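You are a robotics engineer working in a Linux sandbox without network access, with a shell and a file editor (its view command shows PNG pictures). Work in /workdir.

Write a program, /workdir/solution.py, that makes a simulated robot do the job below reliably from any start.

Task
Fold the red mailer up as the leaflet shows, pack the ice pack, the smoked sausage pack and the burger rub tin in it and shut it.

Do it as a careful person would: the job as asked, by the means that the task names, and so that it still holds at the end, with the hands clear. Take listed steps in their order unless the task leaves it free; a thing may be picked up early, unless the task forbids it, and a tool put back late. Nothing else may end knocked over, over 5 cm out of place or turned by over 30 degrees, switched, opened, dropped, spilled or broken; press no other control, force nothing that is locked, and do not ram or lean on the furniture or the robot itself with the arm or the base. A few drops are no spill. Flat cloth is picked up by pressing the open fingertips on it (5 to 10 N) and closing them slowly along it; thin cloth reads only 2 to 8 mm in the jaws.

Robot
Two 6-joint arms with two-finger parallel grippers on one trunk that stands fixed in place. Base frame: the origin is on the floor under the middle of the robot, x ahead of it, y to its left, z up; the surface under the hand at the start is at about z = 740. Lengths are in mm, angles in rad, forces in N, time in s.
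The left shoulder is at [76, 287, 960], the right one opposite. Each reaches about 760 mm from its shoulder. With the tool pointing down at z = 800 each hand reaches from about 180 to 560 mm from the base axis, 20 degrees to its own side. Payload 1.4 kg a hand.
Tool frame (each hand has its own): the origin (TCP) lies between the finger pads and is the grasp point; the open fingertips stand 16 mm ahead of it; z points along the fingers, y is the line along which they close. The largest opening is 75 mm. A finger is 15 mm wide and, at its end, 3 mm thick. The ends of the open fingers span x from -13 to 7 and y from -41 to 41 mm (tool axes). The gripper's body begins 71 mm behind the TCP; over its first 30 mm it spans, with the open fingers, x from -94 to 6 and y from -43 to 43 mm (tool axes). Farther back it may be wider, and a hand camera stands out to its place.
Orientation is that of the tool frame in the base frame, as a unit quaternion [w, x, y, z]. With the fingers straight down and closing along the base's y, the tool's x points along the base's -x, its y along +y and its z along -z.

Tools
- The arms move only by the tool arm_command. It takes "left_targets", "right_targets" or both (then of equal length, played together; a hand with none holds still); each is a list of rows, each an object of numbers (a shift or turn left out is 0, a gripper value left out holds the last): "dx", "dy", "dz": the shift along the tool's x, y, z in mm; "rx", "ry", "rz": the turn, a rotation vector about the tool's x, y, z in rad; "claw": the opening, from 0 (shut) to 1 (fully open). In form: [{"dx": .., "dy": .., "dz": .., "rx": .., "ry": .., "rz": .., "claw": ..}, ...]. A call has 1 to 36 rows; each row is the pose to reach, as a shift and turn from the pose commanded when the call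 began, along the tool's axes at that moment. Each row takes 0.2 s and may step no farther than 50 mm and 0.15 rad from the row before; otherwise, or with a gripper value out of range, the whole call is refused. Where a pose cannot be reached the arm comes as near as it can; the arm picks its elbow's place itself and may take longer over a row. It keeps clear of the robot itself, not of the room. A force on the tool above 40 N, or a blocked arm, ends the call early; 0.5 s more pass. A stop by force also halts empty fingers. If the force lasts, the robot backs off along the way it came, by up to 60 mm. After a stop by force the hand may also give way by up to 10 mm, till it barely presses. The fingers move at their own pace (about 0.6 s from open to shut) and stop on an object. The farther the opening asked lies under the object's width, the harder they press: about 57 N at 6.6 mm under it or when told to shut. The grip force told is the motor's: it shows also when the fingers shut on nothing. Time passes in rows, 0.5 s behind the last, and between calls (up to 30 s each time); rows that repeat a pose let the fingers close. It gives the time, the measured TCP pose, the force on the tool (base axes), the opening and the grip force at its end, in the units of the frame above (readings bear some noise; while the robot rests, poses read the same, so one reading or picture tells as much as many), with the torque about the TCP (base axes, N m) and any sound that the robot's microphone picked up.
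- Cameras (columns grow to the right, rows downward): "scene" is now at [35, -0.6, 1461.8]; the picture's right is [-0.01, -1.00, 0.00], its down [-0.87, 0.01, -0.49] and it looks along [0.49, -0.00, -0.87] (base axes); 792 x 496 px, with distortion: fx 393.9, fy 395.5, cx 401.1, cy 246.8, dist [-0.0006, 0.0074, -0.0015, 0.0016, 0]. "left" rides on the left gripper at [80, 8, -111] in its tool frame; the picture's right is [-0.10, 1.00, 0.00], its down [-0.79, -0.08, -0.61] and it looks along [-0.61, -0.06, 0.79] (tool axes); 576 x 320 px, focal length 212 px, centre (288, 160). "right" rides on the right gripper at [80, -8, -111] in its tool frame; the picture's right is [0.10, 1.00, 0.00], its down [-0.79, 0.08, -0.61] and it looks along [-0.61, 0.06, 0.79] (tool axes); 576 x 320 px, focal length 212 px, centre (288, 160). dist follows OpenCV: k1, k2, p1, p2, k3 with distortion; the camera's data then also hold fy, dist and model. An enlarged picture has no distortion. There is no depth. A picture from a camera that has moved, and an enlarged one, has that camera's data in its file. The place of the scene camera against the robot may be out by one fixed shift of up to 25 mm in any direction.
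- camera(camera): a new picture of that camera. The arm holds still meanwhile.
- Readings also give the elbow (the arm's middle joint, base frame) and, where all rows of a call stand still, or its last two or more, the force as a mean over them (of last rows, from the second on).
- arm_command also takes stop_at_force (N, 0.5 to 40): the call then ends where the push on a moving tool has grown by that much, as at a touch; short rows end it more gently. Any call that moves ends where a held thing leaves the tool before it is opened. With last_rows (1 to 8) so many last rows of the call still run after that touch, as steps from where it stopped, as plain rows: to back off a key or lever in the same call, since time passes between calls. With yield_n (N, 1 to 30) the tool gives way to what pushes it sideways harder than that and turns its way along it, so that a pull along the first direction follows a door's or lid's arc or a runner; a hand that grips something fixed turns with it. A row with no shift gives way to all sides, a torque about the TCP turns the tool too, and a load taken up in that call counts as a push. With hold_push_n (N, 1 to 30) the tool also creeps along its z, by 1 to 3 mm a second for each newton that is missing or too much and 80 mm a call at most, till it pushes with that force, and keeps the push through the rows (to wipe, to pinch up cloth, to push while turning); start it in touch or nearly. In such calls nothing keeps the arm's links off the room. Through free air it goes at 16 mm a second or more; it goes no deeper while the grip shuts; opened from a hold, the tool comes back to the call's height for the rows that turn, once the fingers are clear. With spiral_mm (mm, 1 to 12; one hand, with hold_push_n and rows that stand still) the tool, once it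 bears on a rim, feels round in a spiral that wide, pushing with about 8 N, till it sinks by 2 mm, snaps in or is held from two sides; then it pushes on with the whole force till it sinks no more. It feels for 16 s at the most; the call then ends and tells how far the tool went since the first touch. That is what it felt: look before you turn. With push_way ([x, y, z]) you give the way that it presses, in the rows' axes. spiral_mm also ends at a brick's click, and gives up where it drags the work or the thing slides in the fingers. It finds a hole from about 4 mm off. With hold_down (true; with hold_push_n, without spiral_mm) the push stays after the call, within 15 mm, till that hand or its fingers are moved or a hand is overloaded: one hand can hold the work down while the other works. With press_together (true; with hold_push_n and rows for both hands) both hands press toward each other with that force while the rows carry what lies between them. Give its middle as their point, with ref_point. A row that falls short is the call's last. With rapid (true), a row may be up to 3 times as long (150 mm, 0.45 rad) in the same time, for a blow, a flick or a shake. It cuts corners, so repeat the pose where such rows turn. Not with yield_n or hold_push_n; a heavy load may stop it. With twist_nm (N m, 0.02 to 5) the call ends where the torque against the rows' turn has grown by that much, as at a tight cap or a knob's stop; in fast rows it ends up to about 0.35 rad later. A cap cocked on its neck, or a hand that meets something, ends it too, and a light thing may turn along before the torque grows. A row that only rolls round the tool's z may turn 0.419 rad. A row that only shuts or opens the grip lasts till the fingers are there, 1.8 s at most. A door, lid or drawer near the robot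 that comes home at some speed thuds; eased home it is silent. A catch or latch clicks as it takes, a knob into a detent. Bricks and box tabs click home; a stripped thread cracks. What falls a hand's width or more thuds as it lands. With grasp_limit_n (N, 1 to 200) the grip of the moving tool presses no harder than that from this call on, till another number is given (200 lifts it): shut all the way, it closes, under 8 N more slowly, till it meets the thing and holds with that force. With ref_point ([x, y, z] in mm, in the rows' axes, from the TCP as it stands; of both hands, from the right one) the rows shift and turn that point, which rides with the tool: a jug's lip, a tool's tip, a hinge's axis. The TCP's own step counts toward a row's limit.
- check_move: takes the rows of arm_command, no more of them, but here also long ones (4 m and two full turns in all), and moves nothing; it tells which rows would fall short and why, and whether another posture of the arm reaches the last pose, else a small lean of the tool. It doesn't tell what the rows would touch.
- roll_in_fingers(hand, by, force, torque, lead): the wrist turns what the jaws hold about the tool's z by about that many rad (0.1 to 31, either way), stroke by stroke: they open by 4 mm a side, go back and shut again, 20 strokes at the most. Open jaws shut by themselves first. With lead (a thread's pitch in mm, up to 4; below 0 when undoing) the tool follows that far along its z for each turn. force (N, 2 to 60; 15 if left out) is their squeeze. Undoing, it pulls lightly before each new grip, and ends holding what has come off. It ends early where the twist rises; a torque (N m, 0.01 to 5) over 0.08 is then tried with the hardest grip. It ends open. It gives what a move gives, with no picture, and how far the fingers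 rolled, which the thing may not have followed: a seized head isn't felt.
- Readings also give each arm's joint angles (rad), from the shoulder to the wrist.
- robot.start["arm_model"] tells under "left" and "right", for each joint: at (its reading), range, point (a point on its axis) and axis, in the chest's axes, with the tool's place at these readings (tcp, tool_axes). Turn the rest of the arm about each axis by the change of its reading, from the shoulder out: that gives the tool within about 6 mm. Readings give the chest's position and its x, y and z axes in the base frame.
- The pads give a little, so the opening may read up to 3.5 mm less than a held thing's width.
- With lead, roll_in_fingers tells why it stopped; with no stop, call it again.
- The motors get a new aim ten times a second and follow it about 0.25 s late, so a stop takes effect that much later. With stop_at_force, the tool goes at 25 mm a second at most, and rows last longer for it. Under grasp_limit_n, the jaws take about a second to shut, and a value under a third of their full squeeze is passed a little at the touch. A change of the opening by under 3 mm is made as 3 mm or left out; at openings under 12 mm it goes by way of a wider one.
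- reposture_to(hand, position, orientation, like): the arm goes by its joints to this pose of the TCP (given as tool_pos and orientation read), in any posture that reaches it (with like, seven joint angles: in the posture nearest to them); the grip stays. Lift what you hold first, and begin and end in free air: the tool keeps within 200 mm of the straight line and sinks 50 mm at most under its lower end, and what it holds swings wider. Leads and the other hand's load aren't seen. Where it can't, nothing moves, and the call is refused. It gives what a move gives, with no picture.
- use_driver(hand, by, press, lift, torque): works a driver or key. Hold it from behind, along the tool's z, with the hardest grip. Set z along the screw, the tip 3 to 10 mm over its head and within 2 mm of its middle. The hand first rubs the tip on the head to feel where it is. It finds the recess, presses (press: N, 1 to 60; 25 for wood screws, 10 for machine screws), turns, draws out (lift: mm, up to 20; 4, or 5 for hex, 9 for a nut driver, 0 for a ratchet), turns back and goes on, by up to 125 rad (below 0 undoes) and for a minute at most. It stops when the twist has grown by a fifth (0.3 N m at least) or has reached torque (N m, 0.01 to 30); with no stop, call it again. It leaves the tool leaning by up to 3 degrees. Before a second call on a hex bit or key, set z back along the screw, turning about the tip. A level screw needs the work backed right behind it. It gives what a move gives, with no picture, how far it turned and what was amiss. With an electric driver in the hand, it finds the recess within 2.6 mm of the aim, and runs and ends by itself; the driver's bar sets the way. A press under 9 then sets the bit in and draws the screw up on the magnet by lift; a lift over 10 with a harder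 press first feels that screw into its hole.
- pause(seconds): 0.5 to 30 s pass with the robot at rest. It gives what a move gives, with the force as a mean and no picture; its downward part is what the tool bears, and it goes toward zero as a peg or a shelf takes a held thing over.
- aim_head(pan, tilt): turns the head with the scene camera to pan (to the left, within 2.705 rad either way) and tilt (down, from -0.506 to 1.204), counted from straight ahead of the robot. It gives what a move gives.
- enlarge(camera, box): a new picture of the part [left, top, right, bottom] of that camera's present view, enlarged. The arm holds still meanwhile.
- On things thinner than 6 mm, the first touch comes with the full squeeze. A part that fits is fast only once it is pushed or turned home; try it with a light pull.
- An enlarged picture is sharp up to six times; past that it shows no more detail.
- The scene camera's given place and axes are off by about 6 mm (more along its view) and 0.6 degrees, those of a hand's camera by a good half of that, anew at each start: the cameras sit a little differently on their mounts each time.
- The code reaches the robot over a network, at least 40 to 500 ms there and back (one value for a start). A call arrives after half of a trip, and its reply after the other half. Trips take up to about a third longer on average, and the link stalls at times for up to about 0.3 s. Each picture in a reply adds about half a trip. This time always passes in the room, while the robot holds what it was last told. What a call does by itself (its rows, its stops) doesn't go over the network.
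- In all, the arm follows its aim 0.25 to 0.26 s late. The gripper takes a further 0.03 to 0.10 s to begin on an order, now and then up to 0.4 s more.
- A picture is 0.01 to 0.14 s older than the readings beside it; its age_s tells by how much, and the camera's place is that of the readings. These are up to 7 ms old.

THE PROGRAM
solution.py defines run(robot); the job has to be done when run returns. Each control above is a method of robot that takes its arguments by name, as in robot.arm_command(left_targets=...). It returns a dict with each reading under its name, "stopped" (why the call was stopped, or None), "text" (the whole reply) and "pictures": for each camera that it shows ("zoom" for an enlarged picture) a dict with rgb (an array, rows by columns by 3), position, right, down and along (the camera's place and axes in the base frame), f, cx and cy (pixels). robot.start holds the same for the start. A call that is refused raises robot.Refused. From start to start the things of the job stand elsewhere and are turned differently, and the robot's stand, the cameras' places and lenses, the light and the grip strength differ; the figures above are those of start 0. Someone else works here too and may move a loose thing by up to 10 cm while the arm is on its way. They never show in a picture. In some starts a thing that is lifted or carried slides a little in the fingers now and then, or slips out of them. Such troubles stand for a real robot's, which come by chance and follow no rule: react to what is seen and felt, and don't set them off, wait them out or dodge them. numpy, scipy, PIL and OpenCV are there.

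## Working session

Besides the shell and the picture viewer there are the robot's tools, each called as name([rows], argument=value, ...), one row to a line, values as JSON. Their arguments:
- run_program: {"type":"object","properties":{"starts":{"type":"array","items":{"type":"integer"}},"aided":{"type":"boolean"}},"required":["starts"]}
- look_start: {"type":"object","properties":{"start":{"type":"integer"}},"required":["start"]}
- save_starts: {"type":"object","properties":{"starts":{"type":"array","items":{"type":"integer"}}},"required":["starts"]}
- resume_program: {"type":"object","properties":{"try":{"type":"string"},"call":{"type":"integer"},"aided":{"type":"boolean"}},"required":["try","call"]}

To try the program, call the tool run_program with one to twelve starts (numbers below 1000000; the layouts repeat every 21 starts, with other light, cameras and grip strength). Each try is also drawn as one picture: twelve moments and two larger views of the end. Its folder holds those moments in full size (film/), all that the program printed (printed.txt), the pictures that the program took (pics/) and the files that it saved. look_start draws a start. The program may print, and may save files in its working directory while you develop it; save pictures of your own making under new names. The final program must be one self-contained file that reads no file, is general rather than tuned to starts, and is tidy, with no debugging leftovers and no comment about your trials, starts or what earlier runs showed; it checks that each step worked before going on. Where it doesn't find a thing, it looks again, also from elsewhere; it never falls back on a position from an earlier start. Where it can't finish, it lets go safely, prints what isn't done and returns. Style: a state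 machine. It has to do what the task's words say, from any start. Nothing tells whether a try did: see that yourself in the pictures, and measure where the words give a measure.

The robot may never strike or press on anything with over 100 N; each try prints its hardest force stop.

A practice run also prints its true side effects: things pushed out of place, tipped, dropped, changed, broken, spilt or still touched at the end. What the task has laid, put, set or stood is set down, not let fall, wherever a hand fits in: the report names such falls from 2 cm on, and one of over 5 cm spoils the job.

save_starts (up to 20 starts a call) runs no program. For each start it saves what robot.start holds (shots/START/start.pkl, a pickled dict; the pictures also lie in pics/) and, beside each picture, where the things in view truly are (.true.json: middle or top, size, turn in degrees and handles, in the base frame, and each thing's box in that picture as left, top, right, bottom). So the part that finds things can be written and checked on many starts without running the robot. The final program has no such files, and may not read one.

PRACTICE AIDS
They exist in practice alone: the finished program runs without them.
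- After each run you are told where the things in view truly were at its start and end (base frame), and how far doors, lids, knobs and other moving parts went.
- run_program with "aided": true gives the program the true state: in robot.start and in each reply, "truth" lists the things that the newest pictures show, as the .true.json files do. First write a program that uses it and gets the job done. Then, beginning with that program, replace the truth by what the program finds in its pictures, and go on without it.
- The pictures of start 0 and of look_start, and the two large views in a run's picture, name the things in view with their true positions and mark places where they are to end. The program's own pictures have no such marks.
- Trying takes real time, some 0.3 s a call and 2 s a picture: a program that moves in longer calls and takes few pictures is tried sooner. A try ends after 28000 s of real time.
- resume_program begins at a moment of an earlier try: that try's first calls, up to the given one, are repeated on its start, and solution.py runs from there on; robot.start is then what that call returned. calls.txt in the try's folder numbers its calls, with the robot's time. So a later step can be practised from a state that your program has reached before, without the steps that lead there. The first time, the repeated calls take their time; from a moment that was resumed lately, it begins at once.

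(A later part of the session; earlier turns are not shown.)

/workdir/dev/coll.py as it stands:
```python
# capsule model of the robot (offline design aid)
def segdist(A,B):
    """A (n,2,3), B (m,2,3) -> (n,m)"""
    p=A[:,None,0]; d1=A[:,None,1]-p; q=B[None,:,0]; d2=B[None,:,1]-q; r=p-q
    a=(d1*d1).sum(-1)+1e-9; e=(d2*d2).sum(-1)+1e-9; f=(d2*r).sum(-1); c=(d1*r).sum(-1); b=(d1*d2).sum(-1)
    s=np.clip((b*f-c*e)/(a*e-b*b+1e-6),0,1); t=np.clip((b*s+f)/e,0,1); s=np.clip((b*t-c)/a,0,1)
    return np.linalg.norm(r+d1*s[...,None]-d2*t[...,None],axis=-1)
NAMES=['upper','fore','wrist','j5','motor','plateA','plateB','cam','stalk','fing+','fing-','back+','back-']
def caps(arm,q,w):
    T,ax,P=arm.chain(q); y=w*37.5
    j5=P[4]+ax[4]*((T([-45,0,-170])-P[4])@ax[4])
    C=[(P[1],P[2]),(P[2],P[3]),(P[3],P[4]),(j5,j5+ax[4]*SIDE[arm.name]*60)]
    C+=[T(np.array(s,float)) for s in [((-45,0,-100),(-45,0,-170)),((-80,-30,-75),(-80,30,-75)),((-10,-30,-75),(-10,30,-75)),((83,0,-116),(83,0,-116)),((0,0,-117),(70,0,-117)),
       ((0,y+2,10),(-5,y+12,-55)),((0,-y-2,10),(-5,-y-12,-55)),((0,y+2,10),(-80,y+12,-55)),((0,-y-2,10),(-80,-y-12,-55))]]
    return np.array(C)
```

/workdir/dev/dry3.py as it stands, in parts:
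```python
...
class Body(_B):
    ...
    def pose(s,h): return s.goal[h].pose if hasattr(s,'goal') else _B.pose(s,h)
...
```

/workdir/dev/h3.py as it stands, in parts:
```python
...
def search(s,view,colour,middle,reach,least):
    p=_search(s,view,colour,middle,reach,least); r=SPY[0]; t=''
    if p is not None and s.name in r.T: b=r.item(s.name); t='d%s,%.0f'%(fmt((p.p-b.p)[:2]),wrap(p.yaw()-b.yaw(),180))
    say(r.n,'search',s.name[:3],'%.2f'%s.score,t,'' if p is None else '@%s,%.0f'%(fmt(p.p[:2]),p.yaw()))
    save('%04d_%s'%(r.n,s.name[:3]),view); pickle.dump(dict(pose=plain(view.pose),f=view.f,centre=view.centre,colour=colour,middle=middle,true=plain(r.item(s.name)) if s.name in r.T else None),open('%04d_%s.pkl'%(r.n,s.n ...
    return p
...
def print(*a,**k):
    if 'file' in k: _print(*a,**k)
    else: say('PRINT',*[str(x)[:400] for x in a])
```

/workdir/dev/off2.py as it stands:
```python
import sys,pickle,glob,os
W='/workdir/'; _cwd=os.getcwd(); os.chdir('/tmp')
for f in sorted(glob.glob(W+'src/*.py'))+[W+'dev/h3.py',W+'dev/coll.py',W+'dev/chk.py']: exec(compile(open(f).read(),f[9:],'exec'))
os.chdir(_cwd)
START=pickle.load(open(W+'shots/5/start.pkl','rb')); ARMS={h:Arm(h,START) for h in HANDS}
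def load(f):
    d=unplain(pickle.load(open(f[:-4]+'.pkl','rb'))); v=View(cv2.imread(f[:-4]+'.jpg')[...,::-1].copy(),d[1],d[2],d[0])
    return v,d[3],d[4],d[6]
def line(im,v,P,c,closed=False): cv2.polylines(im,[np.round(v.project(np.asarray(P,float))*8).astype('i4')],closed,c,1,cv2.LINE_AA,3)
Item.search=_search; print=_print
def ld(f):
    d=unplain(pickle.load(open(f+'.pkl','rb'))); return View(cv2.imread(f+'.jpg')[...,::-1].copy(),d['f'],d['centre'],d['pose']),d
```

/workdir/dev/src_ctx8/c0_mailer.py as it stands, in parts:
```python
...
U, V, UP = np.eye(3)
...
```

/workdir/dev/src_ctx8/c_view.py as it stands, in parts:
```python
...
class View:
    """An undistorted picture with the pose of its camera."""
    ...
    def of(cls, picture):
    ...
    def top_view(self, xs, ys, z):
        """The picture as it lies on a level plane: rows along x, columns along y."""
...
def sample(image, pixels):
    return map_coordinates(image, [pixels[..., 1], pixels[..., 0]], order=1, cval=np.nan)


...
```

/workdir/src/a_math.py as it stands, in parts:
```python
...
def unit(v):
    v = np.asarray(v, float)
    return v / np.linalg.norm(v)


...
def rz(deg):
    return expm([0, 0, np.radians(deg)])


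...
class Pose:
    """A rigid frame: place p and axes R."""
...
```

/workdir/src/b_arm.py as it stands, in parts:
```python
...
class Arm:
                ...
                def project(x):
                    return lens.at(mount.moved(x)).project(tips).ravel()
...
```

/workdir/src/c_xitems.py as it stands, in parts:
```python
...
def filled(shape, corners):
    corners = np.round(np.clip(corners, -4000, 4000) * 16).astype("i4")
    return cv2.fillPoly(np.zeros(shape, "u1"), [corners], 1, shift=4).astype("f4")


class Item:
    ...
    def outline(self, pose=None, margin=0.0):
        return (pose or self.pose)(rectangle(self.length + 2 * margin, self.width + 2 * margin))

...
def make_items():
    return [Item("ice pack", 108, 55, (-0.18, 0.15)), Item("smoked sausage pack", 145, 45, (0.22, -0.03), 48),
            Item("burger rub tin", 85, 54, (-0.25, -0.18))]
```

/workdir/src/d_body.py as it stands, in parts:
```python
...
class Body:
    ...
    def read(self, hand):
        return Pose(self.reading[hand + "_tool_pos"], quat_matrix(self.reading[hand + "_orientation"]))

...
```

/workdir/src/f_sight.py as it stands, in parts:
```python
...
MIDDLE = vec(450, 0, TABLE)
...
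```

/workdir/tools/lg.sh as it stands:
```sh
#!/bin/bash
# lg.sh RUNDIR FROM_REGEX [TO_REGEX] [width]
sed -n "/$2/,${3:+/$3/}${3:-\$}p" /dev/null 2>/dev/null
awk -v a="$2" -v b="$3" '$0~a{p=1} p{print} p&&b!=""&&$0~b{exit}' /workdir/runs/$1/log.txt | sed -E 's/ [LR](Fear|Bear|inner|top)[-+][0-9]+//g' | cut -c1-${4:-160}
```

View /tmp/a.png

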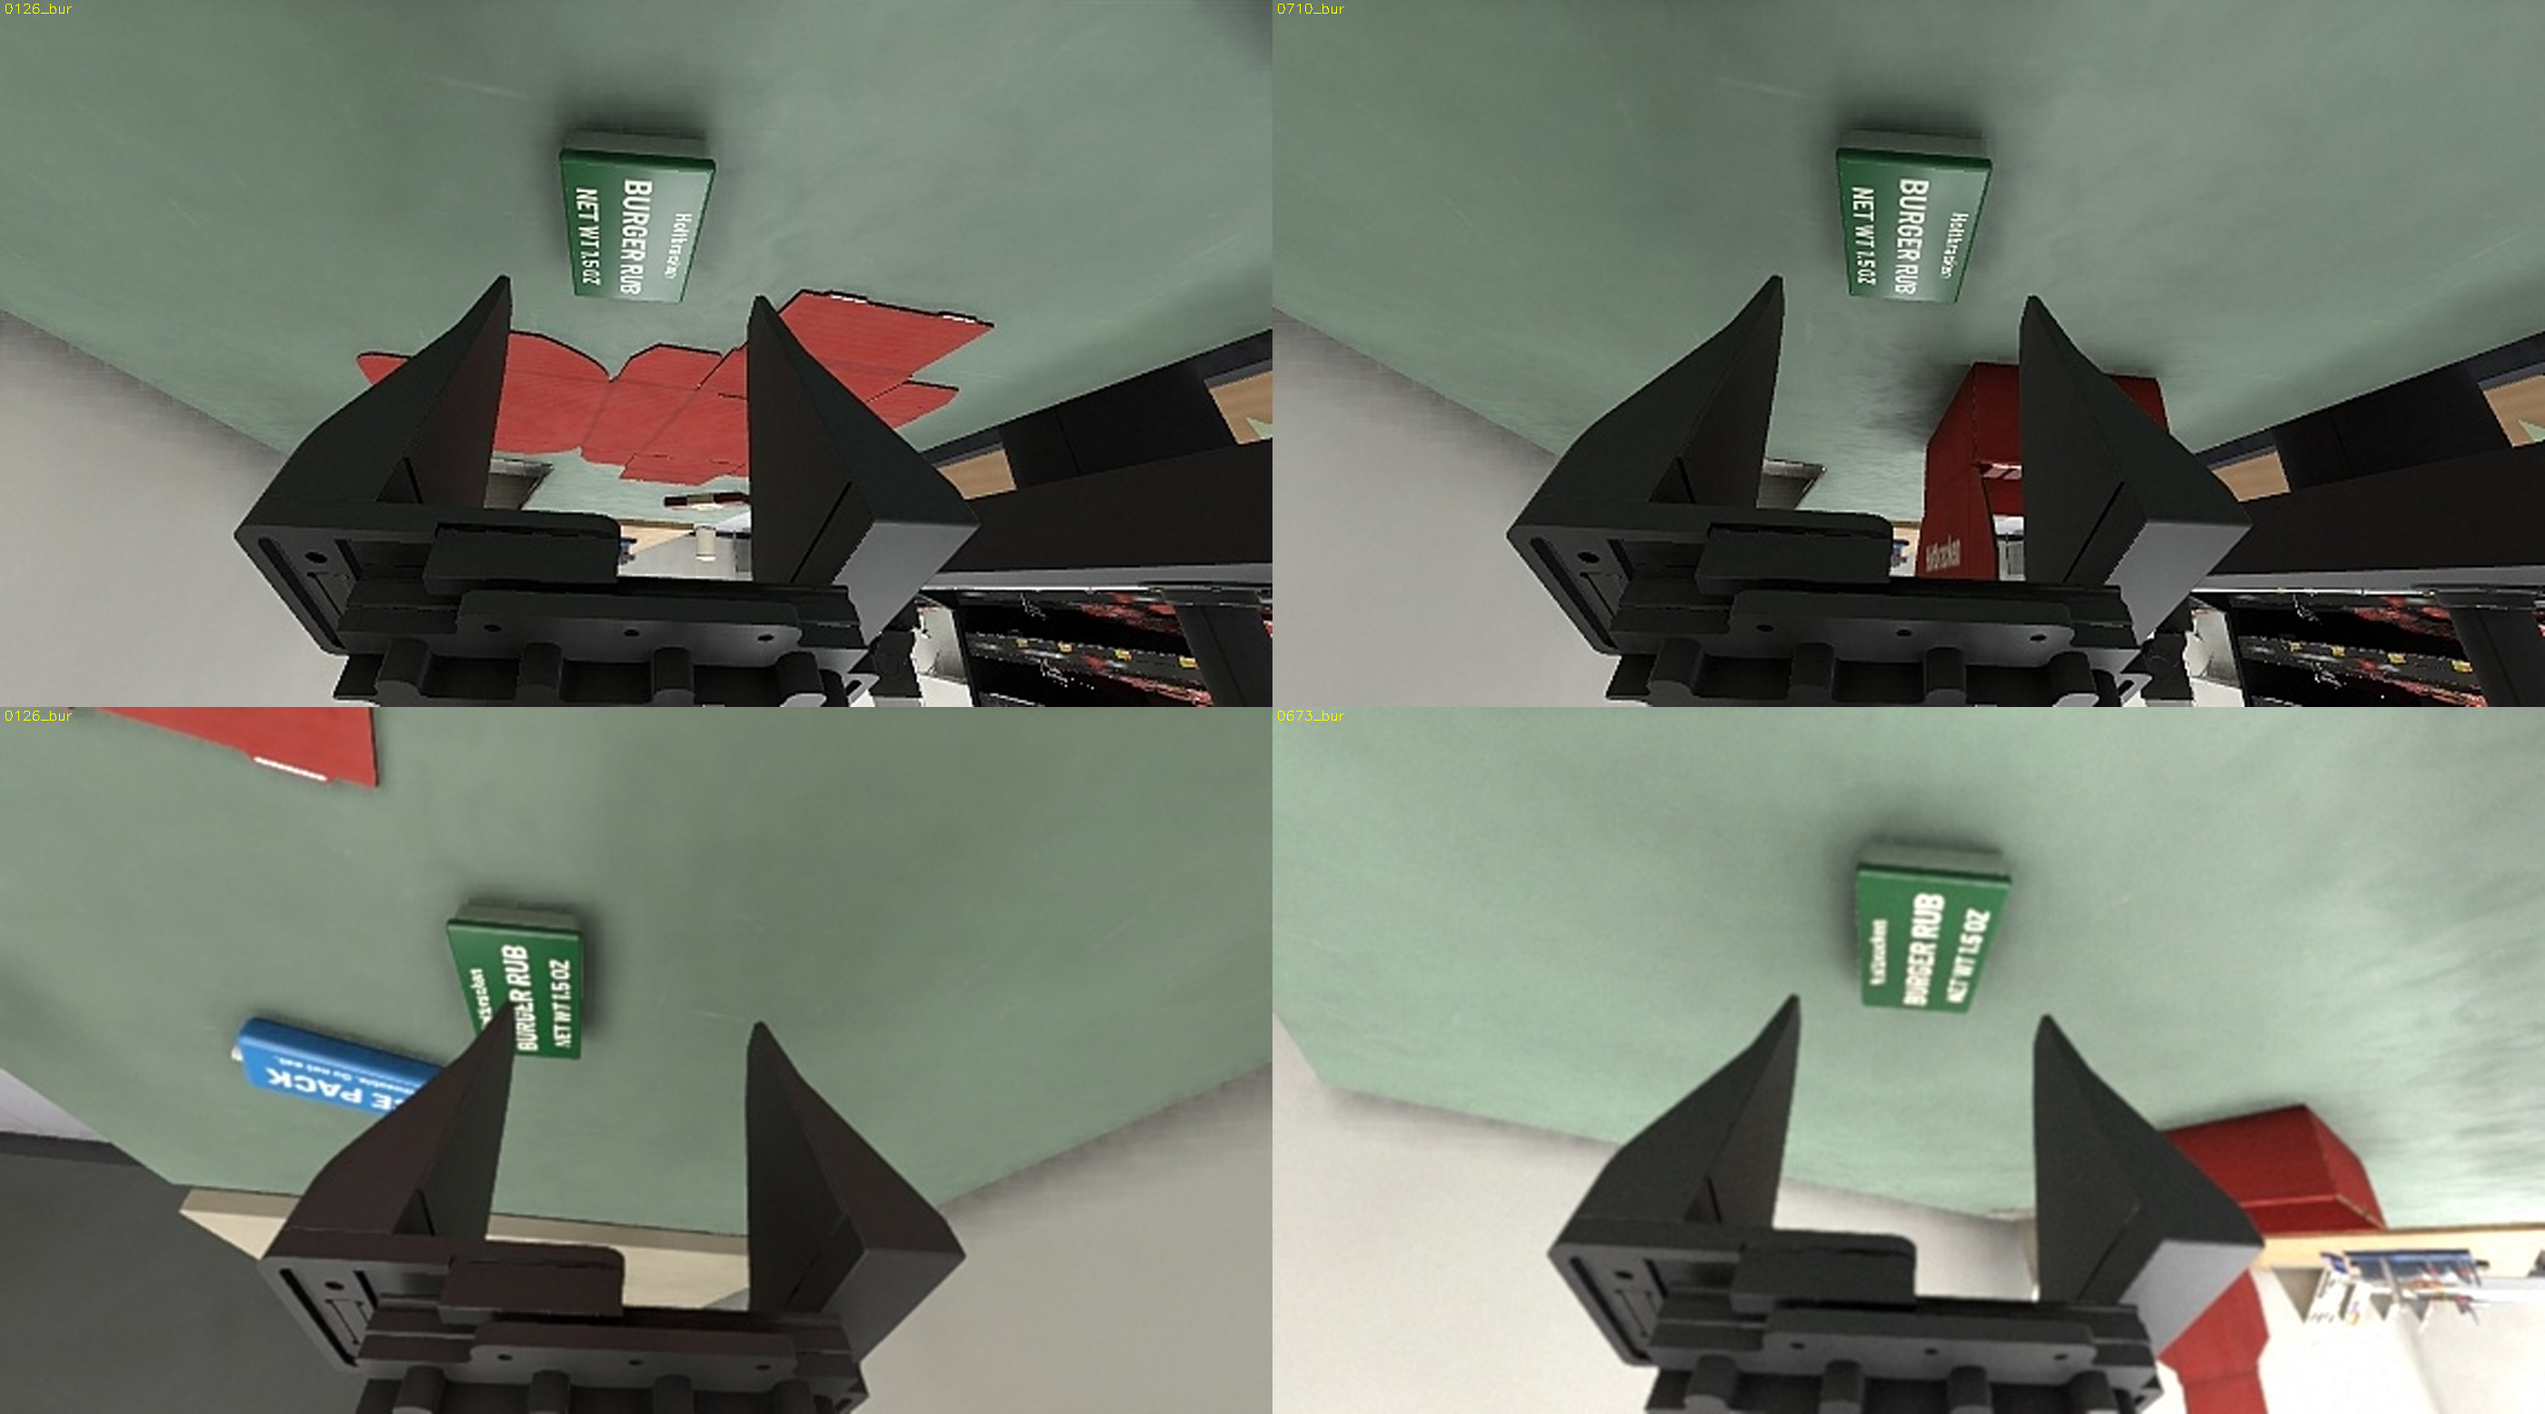

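```bash
cd /workdir; ls shots | tr '\n' ' '; ls shots/5 shots/5/pics; cat shots/5/pics/*scene.true.json | head -c 1500; cat > /tmp/sv.py <<'E'
exec(open('/workdir/dev/off2.py').read())
for f in ['067_start27/0126_bur','067_start27/0710_bur']:
    v,d=ld('runs/'+f); t=d['true'].p+[0,0,18]; w=unit(t-v.pose.p); print(w*[1,1,-1])
E
python3 /tmp/sv.py; grep -h "search bur" runs/06[347]*/log.txt | awk '{print $4}' | sort | uniq -c | tr '\n' ' '; echo; grep -h "inbox" runs/06[347]*/log.txt | awk '{print $4,$5}' | sort | uniq -c | tr '\n' ' '
```

```text
0 1 10 11 12 13 14 15 16 17 18 19 2 3 4 5 6 7 8 9 shots/5:
pics
start.pkl

shots/5/pics:
000_left.json
000_left.png
000_left.true.json
000_right.json
000_right.png
000_right.true.json
000_scene.json
000_scene.png
000_scene.true.json
{"time_s": 0.0, "things": [{"name": "red mailer", "centre": [392.0, 21.0, 741.0], "size": [216.0, 133.0, 3.0], "yaw": -81.0, "tilt": 0, "foot_top_z": [740.0, 743.0], "box": [386, 236, 473, 285]}, {"name": "ice pack", "centre": [523.0, -243.0, 749.0], "size": [115.0, 55.0, 18.0], "yaw": 84.0, "tilt": 0, "foot_top_z": [740.0, 758.0], "box": [509, 216, 554, 243]}, {"name": "red mailer inside", "top": [396.0, 22.0, 743.0], "size": [172.0, 106.0], "yaw": -81.0}, {"name": "smoked sausage pack", "centre": [309.0, 390.0, 749.0], "size": [145.0, 45.0, 18.0], "yaw": 0.0, "tilt": 0, "foot_top_z": [740.0, 758.0], "box": [261, 240, 297, 296]}, {"name": "burger rub tin", "centre": [394.0, -354.0, 749.0], "size": [85.0, 54.0, 18.0], "yaw": -58.0, "tilt": 0, "foot_top_z": [740.0, 758.0], "box": [558, 267, 602, 295]}, {"name": "red mailer right front ear", "centre": [317.0, -128.0, 741.0], "handles": [[325.0, -152.0, 741.0]], "moves": "turns", "axis": [-0.99, -0.16, 0.0], "pivot": [310.0, -99.0, 741.0], "now": -0.0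, "shut_open": [90.0, 0.0], "box": [472, 285, 500, 309]}, {"name": "red mailer right wall top", "centre": [422.0, -156.0, 741.0], "moves": "turns", "axis": [-0.99, -0.16, 0.0], "pivot": [421.0, -153.0, 741.0], "now": 0.0, "shut_open": [90.0, 0.0], "box": [492, 237, 503, 282]}, {"name": "red mailer right inner wall", "centre": [428.0, -192.0, 741.0], "handles": [[432.0, -218.0, 741.0]], "moves": "turns", "axis": [-0.99, -0.16, 0.0], "pivot": [423.0, -159.0, 741.0], "now": 0.0, "shut_[-0.1  0.8  0.6]
[-0.1  0.8  0.6]
      4 0.21       1 0.22       1 0.24       1 0.25       2 0.31       2 0.32       2 0.33       2 0.34       2 0.55       1 0.56       2 0.57       1 0.59       1 0.60       1 0.61       1 0.62       1 0.63       1 0.64       1 0.65       3 0.66       2 0.67       1 0.68       1 0.69       1 0.70       2 0.71       3 0.72       2 0.74       1 0.76       1 0.78       3 0.80       1 0.81       2 0.82       4 0.83       2 0.84       5 0.85       3 0.86       2 0.87       2 0.88       3 0.89       8 0.90      12 0.91      10 0.92       6 0.93       7 0.94      20 0.95      12 0.96       4 0.97       9 0.98      14 0.99      12 1.00       8 1.01       6 1.02       3 1.03 
      4 bur 0.21       1 bur 0.22       1 bur 0.24       1 bur 0.25       2 bur 0.55       1 bur 0.56       2 bur 0.57       1 bur 0.59       1 bur 0.60       1 bur 0.61       1 bur 0.62       1 bur 0.63       1 bur 0.64       1 bur 0.65       3 bur 0.66       2 bur 0.67       1 bur 0.68       1 bur 0.70       2 bur 0.71       1 bur 0.72       1 bur 0.74       1 bur 0.78       1 bur 0.80       1 bur 0.83       2 bur 0.84       1 bur 0.91       1 ice 0.03       2 ice 1.10       1 ice 1.11       2 ice 1.13       2 ice 1.14       2 ice 1.15       7 ice 1.16       4 ice 1.17       6 ice 1.18       4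 ice 1.19       2 ice 1.20       2 smo 1.13       1 smo 1.14       2 smo 1.15       3 smo 1.16       4 smo 1.17       1 smo 1.18       1 smo 1.19       1 smo 1.20       4 smo 1.21       4 smo 1.22       1 smo 1.23       1 smo 1.24       2 smo 1.25       4 smo 1.26       1 smo 1.27 
```

save_starts(starts=[1008,1009,1010,1011,1012,1013,1014,1015,1016,1017,1018,1019,1020,1021,1022,1023,1024,1025,1026,1027])

```text
shots/1008: start.pkl, pics/000_scene.true.json, pics/000_right.true.json, pics/000_left.true.json
shots/1009: start.pkl, pics/000_scene.true.json, pics/000_right.true.json, pics/000_left.true.json
shots/1010: start.pkl, pics/000_scene.true.json, pics/000_right.true.json, pics/000_left.true.json
shots/1011: start.pkl, pics/000_scene.true.json, pics/000_right.true.json, pics/000_left.true.json
shots/1012: start.pkl, pics/000_scene.true.json, pics/000_right.true.json, pics/000_left.true.json
shots/1013: start.pkl, pics/000_scene.true.json, pics/000_right.true.json, pics/000_left.true.json
shots/1014: start.pkl, pics/000_scene.true.json, pics/000_right.true.json, pics/000_left.true.json
shots/1015: start.pkl, pics/000_scene.true.json, pics/000_right.true.json, pics/000_left.true.json
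shots/1016: start.pkl, pics/000_scene.true.json, pics/000_right.true.json, pics/000_left.true.json
shots/1017: start.pkl, pics/000_scene.true.json, pics/000_right.true.json, pics/000_left.true.json
shots/1018: start.pkl, pics/000_scene.true.json, pics/000_right.true.json, pics/000_left.true.json
shots/1019: start.pkl, pics/000_scene.true.json, pics/000_right.true.json, pics/000_left.true.json
shots/1020: start.pkl, pics/000_scene.true.json, pics/000_right.true.json, pics/000_left.true.json
shots/1021: start.pkl, pics/000_scene.true.json, pics/000_right.true.json, pics/000_left.true.json
shots/1022: start.pkl, pics/000_scene.true.json, pics/000_right.true.json, pics/000_left.true.json
shots/1023: start.pkl, pics/000_scene.true.json, pics/000_right.true.json, pics/000_left.true.json
shots/1024: start.pkl, pics/000_scene.true.json, pics/000_right.true.json, pics/000_left.true.json
shots/1025: start.pkl, pics/000_scene.true.json, pics/000_right.true.json, pics/000_left.true.json
shots/1026: start.pkl, pics/000_scene.true.json, pics/000_right.true.json, pics/000_left.true.json
shots/1027: start.pkl, pics/000_scene.true.json, pics/000_right.true.json, pics/000_left.true.json
```

save_starts(starts=[1029,1030,1031,1032,1033,1034,1035,1036,1037,1038,1039,1040,1041,1042,1043,1044,1045,1046,1047,1048])

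```text
shots/1029: start.pkl, pics/000_scene.true.json, pics/000_right.true.json, pics/000_left.true.json
shots/1030: start.pkl, pics/000_scene.true.json, pics/000_right.true.json, pics/000_left.true.json
shots/1031: start.pkl, pics/000_scene.true.json, pics/000_right.true.json, pics/000_left.true.json
shots/1032: start.pkl, pics/000_scene.true.json, pics/000_right.true.json, pics/000_left.true.json
shots/1033: start.pkl, pics/000_scene.true.json, pics/000_right.true.json, pics/000_left.true.json
shots/1034: start.pkl, pics/000_scene.true.json, pics/000_right.true.json, pics/000_left.true.json
shots/1035: start.pkl, pics/000_scene.true.json, pics/000_right.true.json, pics/000_left.true.json
shots/1036: start.pkl, pics/000_scene.true.json, pics/000_right.true.json, pics/000_left.true.json
shots/1037: start.pkl, pics/000_scene.true.json, pics/000_right.true.json, pics/000_left.true.json
shots/1038: start.pkl, pics/000_scene.true.json, pics/000_right.true.json, pics/000_left.true.json
shots/1039: start.pkl, pics/000_scene.true.json, pics/000_right.true.json, pics/000_left.true.json
shots/1040: start.pkl, pics/000_scene.true.json, pics/000_right.true.json, pics/000_left.true.json
shots/1041: start.pkl, pics/000_scene.true.json, pics/000_right.true.json, pics/000_left.true.json
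shots/1042: start.pkl, pics/000_scene.true.json, pics/000_right.true.json, pics/000_left.true.json
shots/1043: start.pkl, pics/000_scene.true.json, pics/000_right.true.json, pics/000_left.true.json
shots/1044: start.pkl, pics/000_scene.true.json, pics/000_right.true.json, pics/000_left.true.json
shots/1045: start.pkl, pics/000_scene.true.json, pics/000_right.true.json, pics/000_left.true.json
shots/1046: start.pkl, pics/000_scene.true.json, pics/000_right.true.json, pics/000_left.true.json
shots/1047: start.pkl, pics/000_scene.true.json, pics/000_right.true.json, pics/000_left.true.json
shots/1048: start.pkl, pics/000_scene.true.json, pics/000_right.true.json, pics/000_left.true.json
```

save_starts(starts=[1050,1051,1052,1053,1054,1055,1056,1057,1058,1059,1060,1061,1062,1063,1064,1065,1066,1067,1068,1069])

```text
shots/1050: start.pkl, pics/000_scene.true.json, pics/000_right.true.json, pics/000_left.true.json
shots/1051: start.pkl, pics/000_scene.true.json, pics/000_right.true.json, pics/000_left.true.json
shots/1052: start.pkl, pics/000_scene.true.json, pics/000_right.true.json, pics/000_left.true.json
shots/1053: start.pkl, pics/000_scene.true.json, pics/000_right.true.json, pics/000_left.true.json
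shots/1054: start.pkl, pics/000_scene.true.json, pics/000_right.true.json, pics/000_left.true.json
shots/1055: start.pkl, pics/000_scene.true.json, pics/000_right.true.json, pics/000_left.true.json
shots/1056: start.pkl, pics/000_scene.true.json, pics/000_right.true.json, pics/000_left.true.json
shots/1057: start.pkl, pics/000_scene.true.json, pics/000_right.true.json, pics/000_left.true.json
shots/1058: start.pkl, pics/000_scene.true.json, pics/000_right.true.json, pics/000_left.true.json
shots/1059: start.pkl, pics/000_scene.true.json, pics/000_right.true.json, pics/000_left.true.json
shots/1060: start.pkl, pics/000_scene.true.json, pics/000_right.true.json, pics/000_left.true.json
shots/1061: start.pkl, pics/000_scene.true.json, pics/000_right.true.json, pics/000_left.true.json
shots/1062: start.pkl, pics/000_scene.true.json, pics/000_right.true.json, pics/000_left.true.json
shots/1063: start.pkl, pics/000_scene.true.json, pics/000_right.true.json, pics/000_left.true.json
shots/1064: start.pkl, pics/000_scene.true.json, pics/000_right.true.json, pics/000_left.true.json
shots/1065: start.pkl, pics/000_scene.true.json, pics/000_right.true.json, pics/000_left.true.json
shots/1066: start.pkl, pics/000_scene.true.json, pics/000_right.true.json, pics/000_left.true.json
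shots/1067: start.pkl, pics/000_scene.true.json, pics/000_right.true.json, pics/000_left.true.json
shots/1068: start.pkl, pics/000_scene.true.json, pics/000_right.true.json, pics/000_left.true.json
shots/1069: start.pkl, pics/000_scene.true.json, pics/000_right.true.json, pics/000_left.true.json
```

```bash
cd /workdir
cat > /tmp/sv.py <<'E'
exec(open('/workdir/dev/off2.py').read())
import json
tiles=[];res=[]
for s in sorted(map(int,os.listdir('shots'))):
    st=pickle.load(open('shots/%d/start.pkl'%s,'rb')); v=View.of(st['pictures']['scene'])
    T={t['name']:t for t in json.load(open('shots/%d/pics/000_scene.true.json'%s))['things']}
    if 'burger rub tin' not in T: res.append((s,None)); continue
    t=T['burger rub tin']; P=Pose([*t['centre'][:2],740],rz(t['yaw']))
    ring=P(np.array([(a*75,b*60,0) for a in (-1,-.5,0,.5,1) for b in (-1,1)]))
    col=np.nanmedian(np.stack([sample(v.rgb[...,c].astype('f4'),v.project(ring)) for c in range(3)],-1),0)
    it=make_items()[2]; p=it.search(v,col,MIDDLE,(300,680),-1); sc=it.score
    top=v.top_view(np.arange(-60,60)+P.p[0],np.arange(-60,60)+P.p[1],755).copy()
    cv2.putText(top,'%d %.2f'%(s,sc),(2,12),0,.4,(255,255,0)); tiles.append(top)
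    w=v.rgb.copy(); m=filled(w.shape[:2],v.project(it.outline(P,22)+UP*10))>0; w[m]=col
    q=it.search(View(w,v.f,v.centre,v.pose),col,MIDDLE,(300,680),-1)
    res.append((s,round(float(sc),2),int(np.linalg.norm(p.p-P.p)),round(float(it.score),2)))
print(res)
while len(tiles)%12: tiles.append(tiles[0]*0)
cv2.imwrite('/tmp/a.png',np.vstack([np.hstack(tiles[i:i+12]) for i in range(0,len(tiles),12)])[...,::-1])
E
python3 /tmp/sv.py
```

```text
[(0, 0.49, 21, 0.32), (1, 0.37, 24, 0.23), (2, 1.09, 12, 0.26), (3, 1.01, 32, 0.25), (4, 0.81, 21, 0.27), (5, 0.8, 17, 0.25), (6, 0.21, 191, 0.21), (7, 1.01, 28, 0.27), (8, 0.9, 24, 0.33), (9, 1.02, 11, 0.27), (10, 0.96, 13, 0.31), (11, 0.63, 18, 0.24), (12, 0.93, 19, 0.22), (13, 1.01, 31, 0.25), (14, 0.96, 10, 0.29), (15, 0.72, 7, 0.24), (16, 0.71, 24, 0.3), (17, 0.87, 15, 0.24), (18, 0.99, 32, 0.22), (19, 0.71, 32, 0.24), (1008, 0.97, 16, 0.26), (1009, 0.94, 23, 0.26), (1010, 0.96, 25, 0.24), (1011, 0.89, 19, 0.24), (1012, 0.58, 10, 0.25), (1013, 0.98, 16, 0.22), (1014, 0.28, 461, 0.28), (1015, 0.95, 26, 0.31), (1016, 1.02, 22, 0.27), (1017, 1.0, 22, 0.25), (1018, 0.99, 17, 0.25), (1019, 0.93, 18, 0.26), (1020, 0.92, 19, 0.25), (1021, 1.05, 32, 0.31), (1022, 1.02, 15, 0.28), (1023, 0.99, 7, 0.26), (1024, 0.71, 21, 0.28), (1025, 0.28, 19, 0.21), (1026, 0.92, 16, 0.25), (1027, 0.89, 5, 0.23), (1029, 0.7, 21, 0.31), (1030, 0.68, 11, 0.21), (1031, 1.11, 20, 0.27), (1032, 1.02, 28, 0.22), (1033, 0.91, 17, 0.28), (1034, 0.45, 28, 0.21), (1035, 0.92, 35, 0.32), (1036, 0.97, 14, 0.27), (1037, 0.88, 17, 0.27), (1038, 0.76, 20, 0.23), (1039, 1.02, 28, 0.3), (1040, 0.98, 22, 0.24), (1041, 0.9, 16, 0.27), (1042, 0.93, 18, 0.26), (1043, 1.02, 17, 0.29), (1044, 0.8, 16, 0.24), (1045, 0.92, 12, 0.28), (1046, 0.92, 36, 0.26), (1047, 0.97, 28, 0.3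), (1048, 0.87, 19, 0.27), (1050, 0.8, 22, 0.29), (1051, 0.47, 26, 0.22), (1052, 1.03, 10, 0.26), (1053, 1.0, 19, 0.26), (1054, 0.92, 17, 0.32), (1055, 0.49, 12, 0.24), (1056, 0.29, 489, 0.29), (1057, 1.02, 13, 0.26), (1058, 0.67, 20, 0.24), (1059, 0.92, 11, 0.29), (1060, 0.97, 18, 0.25), (1061, 0.74, 15, 0.23), (1062, 1.01, 29, 0.27), (1063, 0.97, 19, 0.24), (1064, 0.91, 18, 0.29), (1065, 0.96, 20, 0.26), (1066, 0.6, 13, 0.21), (1067, 1.01, 2, 0.27), (1068, 1.0, 13, 0.28), (1069, 0.92, 28, 0.25)]
```

View /tmp/a.png

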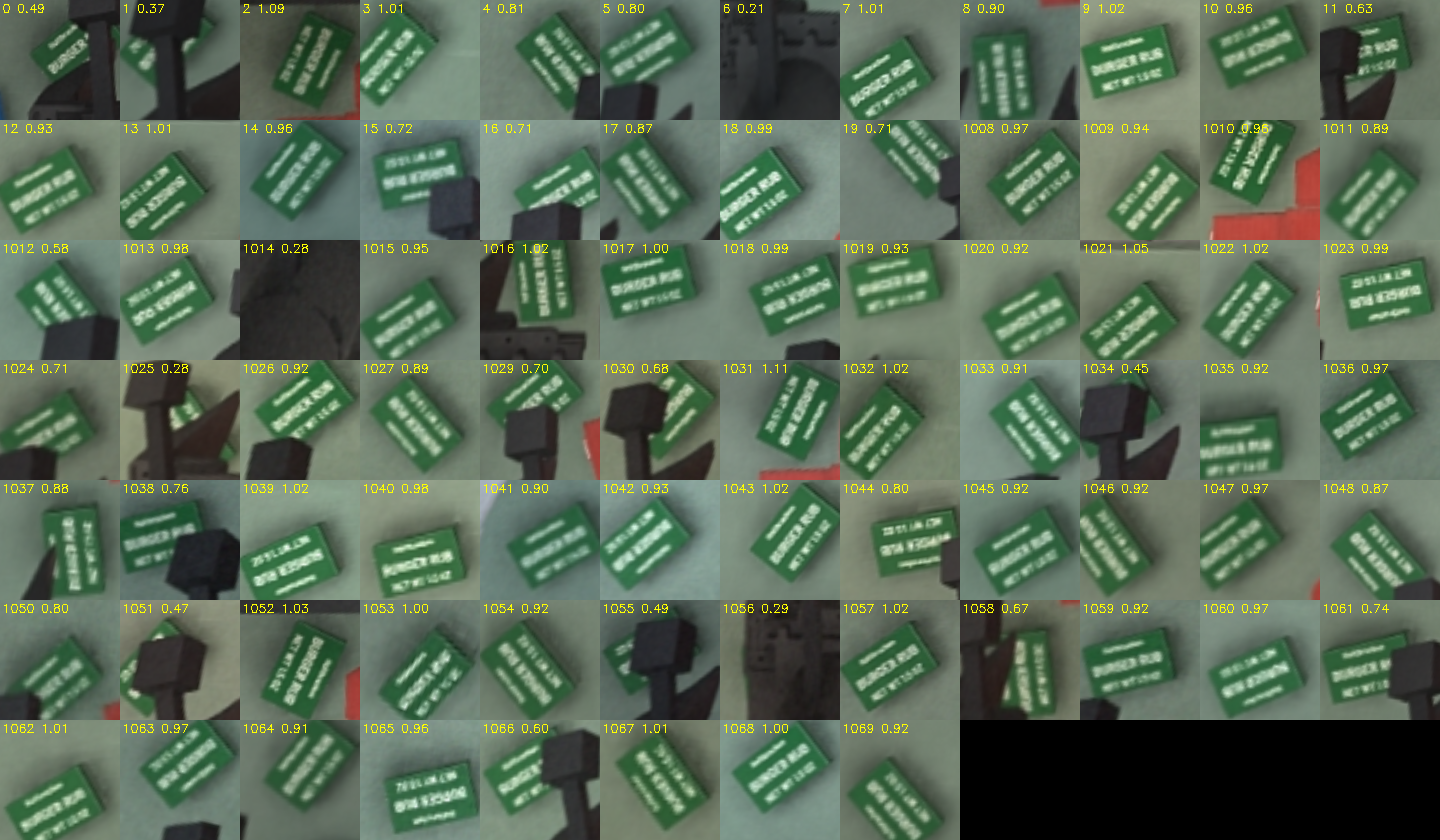

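```bash
cd /workdir; tools/lg.sh 067_start21 "== leave_side right" "== unclamp left" 200; grep -h "r holds" runs/06[47]*/log.txt | grep -v "w[0-5]/" | cut -c1-150; grep -c STOP runs/06[47]*/log.txt | tr '\n' ' '; grep -h STOP runs/06[47]*/log.txt | sed 's/STOP [0-9]* *//' | cut -c1-90 | sed 's/[0-9]\+/N/g' | sort | uniq -c
```

```text
== leave_side right ok call 510 t558 cpu0
  STOP 518  2 (right hand): the force on the tool passed its limit at 40 N (the readings are from after the stop); the commanded pose is now the measured one
522 r holds at -36,106,78 err -0,-0,-0 F 0,-0,-0 w13/0 | 
== hold_side right ok call 522 t568 cpu0
532 look d0.6,-0.1,0.6 ag1.00 | LFear=78
== unclamp left ok call 532 t577 cpu0
535 r holds at -37,109,73 err -5,4,1 F -4,2,27 w14/6 | Rtop=90 Rinner=90
481 r holds at -36,107,74 err -4,2,2 F -4,1,26 w14/6 | Rtop=90 Rinner=90
485 r holds at -37,107,74 err -5,3,2 F -1,3,25 w14/5 | Rtop=90 Rinner=90
545 r holds at -37,107,74 err -5,3,2 F -4,2,26 w13/4 | Rtop=87 Rinner=93
545 r holds at -39,109,72 err -7,4,0 F -5,4,27 w15/7 | Rtop=90 Rinner=90
500 r holds at -36,107,74 err -4,2,2 F -3,3,24 w13/4 | Rtop=90 Rinner=90
487 r holds at -38,107,72 err -6,2,-0 F -4,3,27 w14/5 | Rtop=91 Rinner=90
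515 r holds at -38,110,72 err -6,5,0 F -4,3,28 w14/7 | 
521 r holds at -37,107,74 err -5,3,2 F -3,2,24 w14/5 | Rtop=90 Rinner=90
545 r holds at -38,108,72 err -6,3,-0 F -4,3,27 w13/5 | Rtop=90 Rinner=90
521 r holds at -37,110,73 err -5,5,1 F -4,3,26 w14/5 | Rtop=91 Rinner=89
522 r holds at -36,106,78 err -0,-0,-0 F 0,-0,-0 w13/0 | 
529 r holds at -38,108,73 err -6,4,1 F -7,3,28 w14/5 | 
507 r holds at -37,109,73 err -5,4,1 F -5,2,27 w14/2 | 
523 r holds at -37,108,74 err -5,4,2 F -4,2,27 w14/3 | 
492 r holds at -38,107,73 err -6,2,1 F -3,3,25 w14/6 | Rtop=90 Rinner=90
521 r holds at -38,109,74 err -6,5,2 F -4,3,27 w14/6 | 
490 r holds at -38,107,72 err -6,2,0 F -3,1,24 w13/4 | Rtop=90 Rinner=90
505 r holds at -38,109,74 err -6,4,2 F -1,1,23 w13/3 | Rtop=90 Rinner=90
482 r holds at -38,105,73 err -6,0,1 F -3,2,24 w14/4 | Rtop=90 Rinner=90
518 r holds at -38,107,73 err -6,2,1 F -4,2,26 w13/2 | 
573 r holds at -38,109,75 err -6,4,3 F -3,3,27 w14/3 | 
509 r holds at -36,106,74 err -4,1,2 F -1,2,24 w14/6 | Rtop=91
runs/064_start1/log.txt:5 runs/064_start10/log.txt:6 runs/064_start11/log.txt:8 runs/064_start12/log.txt:12 runs/064_start14/log.txt:8 runs/064_start15/log.txt:6 runs/064_start16/log.txt:7 runs/064_start17/log.txt:7 runs/064_start2/log.txt:6 runs/064_start3/log.txt:14 runs/064_start5/log.txt:9 runs/064_start9/log.txt:7 runs/067_start21/log.txt:8 runs/067_start22/log.txt:6 runs/067_start23/log.txt:6 runs/067_start24/log.txt:7 runs/067_start25/log.txt:4 runs/067_start27/log.txt:7 runs/067_start28/log.txt:6 runs/067_start29/log.txt:4 runs/067_start34/log.txt:6 runs/067_start35/log.txt:6 runs/067_start39/log.txt:5 runs/067_start40/log.txt:6      69   N (left hand): LEFT
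     87   N (right hand): LEFT
      1   N (right hand): the arm was blocked; the commanded pose is now the measured one
      1   N (right hand): the force on the tool passed its limit at N N (the readings are from af
      2   stopped (left hand): LEFT
      6   stopped (right hand): LEFT
```

```bash
cd /workdir; grep -h "aside" runs/06[347]*/log.txt | grep -c None; grep -h "== clear" runs/06[347]*/log.txt | awk '{print $3}' | sort | uniq -c; for d in runs/06[347]*/; do sed -n '/== survey ok/,/== clear/p' $d/log.txt | grep -c " look "; done | sort | uniq -c; cat /tmp/e.py; cat src/a_math.py src/b_arm.py src/c0_mailer.py
```

```text
8
     34 ok
      1 1
     31 2
      2 3
import re
def sub(f,a,b,cnt=1):
    s=open(f).read(); assert s.count(a)>=1,(f,a); open(f,'w').write(s.replace(a,b) if cnt==0 else s.replace(a,b,cnt))
def between(f,a,b,new):
    s=open(f).read(); i=s.index(a); j=s.index(b,i) if b else len(s); open(f,'w').write(s[:i]+new+s[j:])
import re
from collections import Counter
from contextlib import suppress
from copy import copy
from itertools import product

import cv2
import numpy as np
from scipy.ndimage import gaussian_filter, map_coordinates
from scipy.spatial.transform import Rotation

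TABLE = 740.0                 # height of the work top
HANDS = ("left", "right")
SIDE = {"left": 1, "right": -1}
DOWN = np.diag([-1.0, 1.0, -1.0])


# ---------------------------------------------------------------- rotations

def vec(*a):
    return np.array(a, float)


def unit(v):
    v = np.asarray(v, float)
    return v / np.linalg.norm(v)


def unit_rows(rows):
    return rows / (np.linalg.norm(rows, axis=-1, keepdims=True) + 1e-9)


def expm(w):
    return cv2.Rodrigues(np.asarray(w, float))[0]


def logm(R):
    return Rotation.from_matrix(R).as_rotvec()


def rx(deg):
    return expm([np.radians(deg), 0, 0])


def ry(deg):
    return expm([0, np.radians(deg), 0])


def rz(deg):
    return expm([0, 0, np.radians(deg)])


def sind(deg):
    return np.sin(np.radians(deg))


def cosd(deg):
    return np.cos(np.radians(deg))


def wrap(deg, period=360.0):
    return (deg + period / 2) % period - period / 2


def quat_matrix(q):
    return Rotation.from_quat([q[1], q[2], q[3], q[0]]).as_matrix()


class Pose:
    """A rigid frame: place p and axes R."""

    def __init__(self, p, R):
        self.p, self.R = np.asarray(p, float), np.asarray(R, float)

    def __mul__(self, other):
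        return Pose(self.p + self.R @ other.p, self.R @ other.R)

    def __call__(self, points):
        return np.asarray(points, float) @ self.R.T + self.p

    def inv(self):
        return Pose(-self.R.T @ self.p, self.R.T)

    def shifted(self, *d):
        return Pose(self.p + np.ravel(d), self.R)

    def moved(self, x):
        """Shifted by x[:3] and turned by x[3:] about its own origin, in the outer axes."""
        return Pose(self.p + x[:3], expm(x[3:]) @ self.R)

    def minus(self, other):
        return np.r_[self.p - other.p, logm(self.R @ other.R.T)]

    def yaw(self):
        return np.degrees(np.arctan2(self.R[1, 0], self.R[0, 0]))


# ---------------------------------------------------------------- arm model

JOINTS = [0, 1, 3, 4, 5, 6]
MID_POSTURE = vec(0.5, 0.9, 1.3, 0.7, 1.57, 0.0)


class OutOfReach(Exception):
    pass


class Arm:
    """Kinematics of one arm, and a model of how far it lies from its readings."""

    # spread of the error terms: joint offsets, joint gains, sag, camera mount, base shift
    SPREAD = np.r_[np.radians([2, 4, 4, 4, 3, 3]), np.radians([2, 1.5, 1.5, 1, 1, 1]),
                   np.radians([0.3, 0.4, 0.6, 0.6]), [3, 3, 3], np.radians([0.4] * 3), [18, 18, 3]]
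    PLAY = np.radians([0.15, 0.12, 0.15, 0.25, 0.3, 0.3])
    STIFFNESS = vec(80, 80, 80, 10, 10, 10) * 1000      # N mm for each rad
    STRETCHED = np.radians(28)                          # the elbow's angle near full stretch

    def __init__(self, name, start):
        model, chest = start["arm_model"][name], np.array(start["chest position"])
        self.name = name
        self.q0 = np.array(model["at"])[JOINTS]
        self.limits = np.array(model["range"])[JOINTS] + np.radians([1.5, -1.5])
        self.points = np.array(model["point"])[JOINTS] + chest
        self.axes = np.array([unit(a) for a in np.array(model["axis"])[JOINTS]])
        self.tool0 = Pose(np.array(model["tcp"]) + chest,
                          Rotation.from_matrix(np.array(model["tool_axes"]).T).as_matrix())
        self.base = self.points[0]
        self.terms = np.zeros(len(self.SPREAD))
        self.sightings = []
        self.tip_sightings = []

    def chain(self, q):
        R, t, axes, points = np.eye(3), np.zeros(3), [], []
        for axis, point, turn in zip(self.axes, self.points, q - self.q0):
            axes.append(R @ axis)
            points.append(R @ point + t)
            r = expm(axis * turn)
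            t, R = t + R @ (point - r @ point), R @ r
        return Pose(t, R) * self.tool0, np.array(axes), np.array(points)

    def fk(self, q):
        return self.chain(q)[0]

    def jacobian(self, q, at=None):
        tool, axes, points = self.chain(q)
        at = tool.p if at is None else at
        return tool, np.vstack([np.cross(axes, at - points).T, axes.T])

    def ik(self, goal, q, limits):
        """Joint angles for a pose, and by how much they miss it. At a joint's limit the tool's turn gives way."""
        weight, q = vec(1, 1, 1, 40, 40, 40), np.clip(q, *limits.T)
        for _ in range(60):
            tool, J = self.jacobian(q)
            miss = np.r_[goal.p - tool.p, cv2.Rodrigues(goal.R @ tool.R.T)[0].ravel()]
            J = J * weight[:, None]
            for _ in range(2):
                step = np.linalg.solve(J.T @ J + 4 * np.eye(6), J.T @ (miss * weight))
                stuck = (q <= limits[:, 0]) & (step < 0) | (q >= limits[:, 1]) & (step > 0)
                if not stuck.any():
                    break
                J = J * ~stuck
            if np.abs(step).max() < 1e-4:
                break
            q = np.clip(q + step * min(1.0, 0.3 / np.abs(step).max()), *limits.T)
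        return q, miss

    def features(self, q):
        """The joints' errors are features(q) @ terms[:16]."""
        tool, axes, points = self.chain(q)
        masses = [(1.0, (points[1] + points[2]) / 2, 2), (1.0, (points[2] + points[3]) / 2, 3),
                  (0.4, points[4], 4), (0.4, points[5], 5), (0.6, tool([-35, 0, -85]), 6)]
        load = [sum(0.0098 * m * (axes[j][1] * (c - points[j])[0] - axes[j][0] * (c - points[j])[1])
                    for m, c, last in masses if j < last) for j in range(6)]
        return np.hstack([np.eye(6), np.diag(q - MID_POSTURE), np.diag(load)[:, 1:5]])

    def true_pose(self, q, read):
        """Where the tool really is, given the joint angles and the pose that it reads."""
        real = self.fk(q + self.features(q) @ self.terms[:16])
        return (real * self.fk(q).inv() * read).shifted(self.terms[22:25])

    def aim(self, goal, q, wrench):
        """The pose to command, with its joint angles, so that the tool gets to goal and pushes with wrench."""
        real = q + self.features(q) @ self.terms[:16]
        for _ in range(2):
            lead = wrench @ self.jacobian(real)[1] / self.STIFFNESS - self.features(q) @ self.terms[:16]
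            limits = self.limits - lead[:, None]
            limits[2, 0] = max(limits[2, 0], self.STRETCHED)
            real, miss = self.ik(goal.shifted(-self.terms[22:25]), real, limits)
            q = real + lead
        if np.linalg.norm(miss[:3]) > 2.5 or np.linalg.norm(miss[3:]) > np.radians(14):
            raise OutOfReach("the %s arm does not reach so far" % self.name)
        self.given = np.degrees(np.linalg.norm(miss[3:]))
        return self.fk(q), q

    def true_mount(self, mount):
        return mount.moved(self.terms[16:22])

    def calibrate(self):
        """Fit the error terms to the camera poses and the fingertips that were seen."""
        for round_ in range(5):
            A, b = np.diag(self.SPREAD ** -2.0), -self.terms / self.SPREAD ** 2
            for q, read, mount, seen, spread in self.sightings:
                tool, F = self.true_pose(q, read), self.features(q)
                camera = tool * self.true_mount(mount)
                J = self.jacobian(q + F @ self.terms[:16], camera.p - self.terms[22:25])[1]
                H = np.hstack([J @ F, np.kron(np.eye(2), tool.R), np.eye(6)[:, :3]])
                W = np.linalg.inv(spread + (J * self.PLAY ** 2) @ J.T)
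                miss = seen.minus(camera)
                if round_ > 1:
                    W = W / (1 + miss @ W @ miss / 15)
                A, b = A + H.T @ W @ H, b + H.T @ W @ miss
            for lens, mount, tips, pixels in self.tip_sightings:
                def project(x):
                    return lens.at(mount.moved(x)).project(tips).ravel()
                H = np.zeros((pixels.size, len(b)))
                H[:, 16:22] = slopes(project, self.terms[16:22], [0.1] * 3 + [1e-3] * 3)
                A, b = A + H.T @ H / 0.5, b + H.T @ (pixels.ravel() - project(self.terms[16:22])) / 0.5
            self.terms = self.terms + np.linalg.solve(A, b)


def slopes(f, x, steps):
    base = f(x)
    return np.stack([(f(x + h * e) - base) / h for h, e in zip(steps, np.eye(len(x)))], 1)


# ---------------------------------------------------------------- the mailer
# Mailer frame: origin in the middle of the floor, on the table; U to the lid, V to the left.

U, V, UP = np.eye(3)
CARD = 2.8


class Panel:
    """A flat piece of the blank that hangs on its parent by a crease."""

    def __init__(self, parent, hinge, out, outline):
        self.parent, self.hinge, self.out = parent, vec(*hinge, CARD / 2), out
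        self.axis = np.cross(out, UP)
        self.outline = np.array([(u, v, CARD / 2) for u, v in outline], float)

    def turned(self, angle):
        R = expm(self.axis * np.radians(angle))
        return Pose(self.hinge - R @ self.hinge, R)


def make_panels():
    def both_sides(half):
        return half + [(u, -v) for u, v in half[::-1] if v]

    panels = {
        "floor": Panel(None, (0, 0), U, both_sides([(-66.5, 108.2), (66.5, 108.2)])),
        "front": Panel("floor", (-66.5, 0), -U, both_sides([(-123.5, 0), (-127, 8), (-134.1, 11), (-134.1, 105), (-66.5, 105)])),
        "back": Panel("floor", (66.5, 0), U, both_sides([(66.5, 105), (134.9, 105)])),
        "lid": Panel("back", (134.9, 0), U, both_sides([(134.9, 97.5), (264.2, 97.5)])),
        "tuck": Panel("lid", (264.2, 0), U, both_sides([(264.2, 92.1), (303.7, 92.1), (312.1, 90.4), (319.3, 85.6),
                                                        (324, 78.4), (325.7, 70)]))}
    ear = [(70, 105), (70, 163), (74.5, 167.2), (116.7, 167.2), (130, 142), (132.7, 105)]
    wing = [(137.8, 97.5), (139.5, 107.5), (146, 120), (159.5, 134.3), (174, 145.5), (192, 155.8), (236.8, 155.8),
            (256.6, 97.5)]
    for hand, s in SIDE.items():
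        for name, parent, outline in (
                ("front ear", "front", [(-u, v) for u, v in ear]),
                ("back ear", "back", ear),
                ("outer", "floor", [(-67.9, 108.2), (-67.9, 176.2), (67.9, 176.2), (67.9, 108.2)]),
                ("top", hand + " outer", [(-66, 176.2), (-66, 183.1), (66, 183.1), (66, 176.2)]),
                ("inner", hand + " top", [(-63.5, 183.1), (-60.4, 248.8), (60.4, 248.8), (63.5, 183.1)]),
                ("wing", "lid", wing)):
            panels[hand + " " + name] = Panel(parent, (0, s * outline[0][1]), s * V, [(u, s * v) for u, v in outline])
    return panels


PANELS = make_panels()


def panel_pose(name, angles):
    """Takes points of the flat blank to where that panel holds them, with the creases at these angles."""
    panel = PANELS[name]
    own = panel.turned(angles.get(name, 0.0))
    return own if panel.parent is None else panel_pose(panel.parent, angles) * own
```

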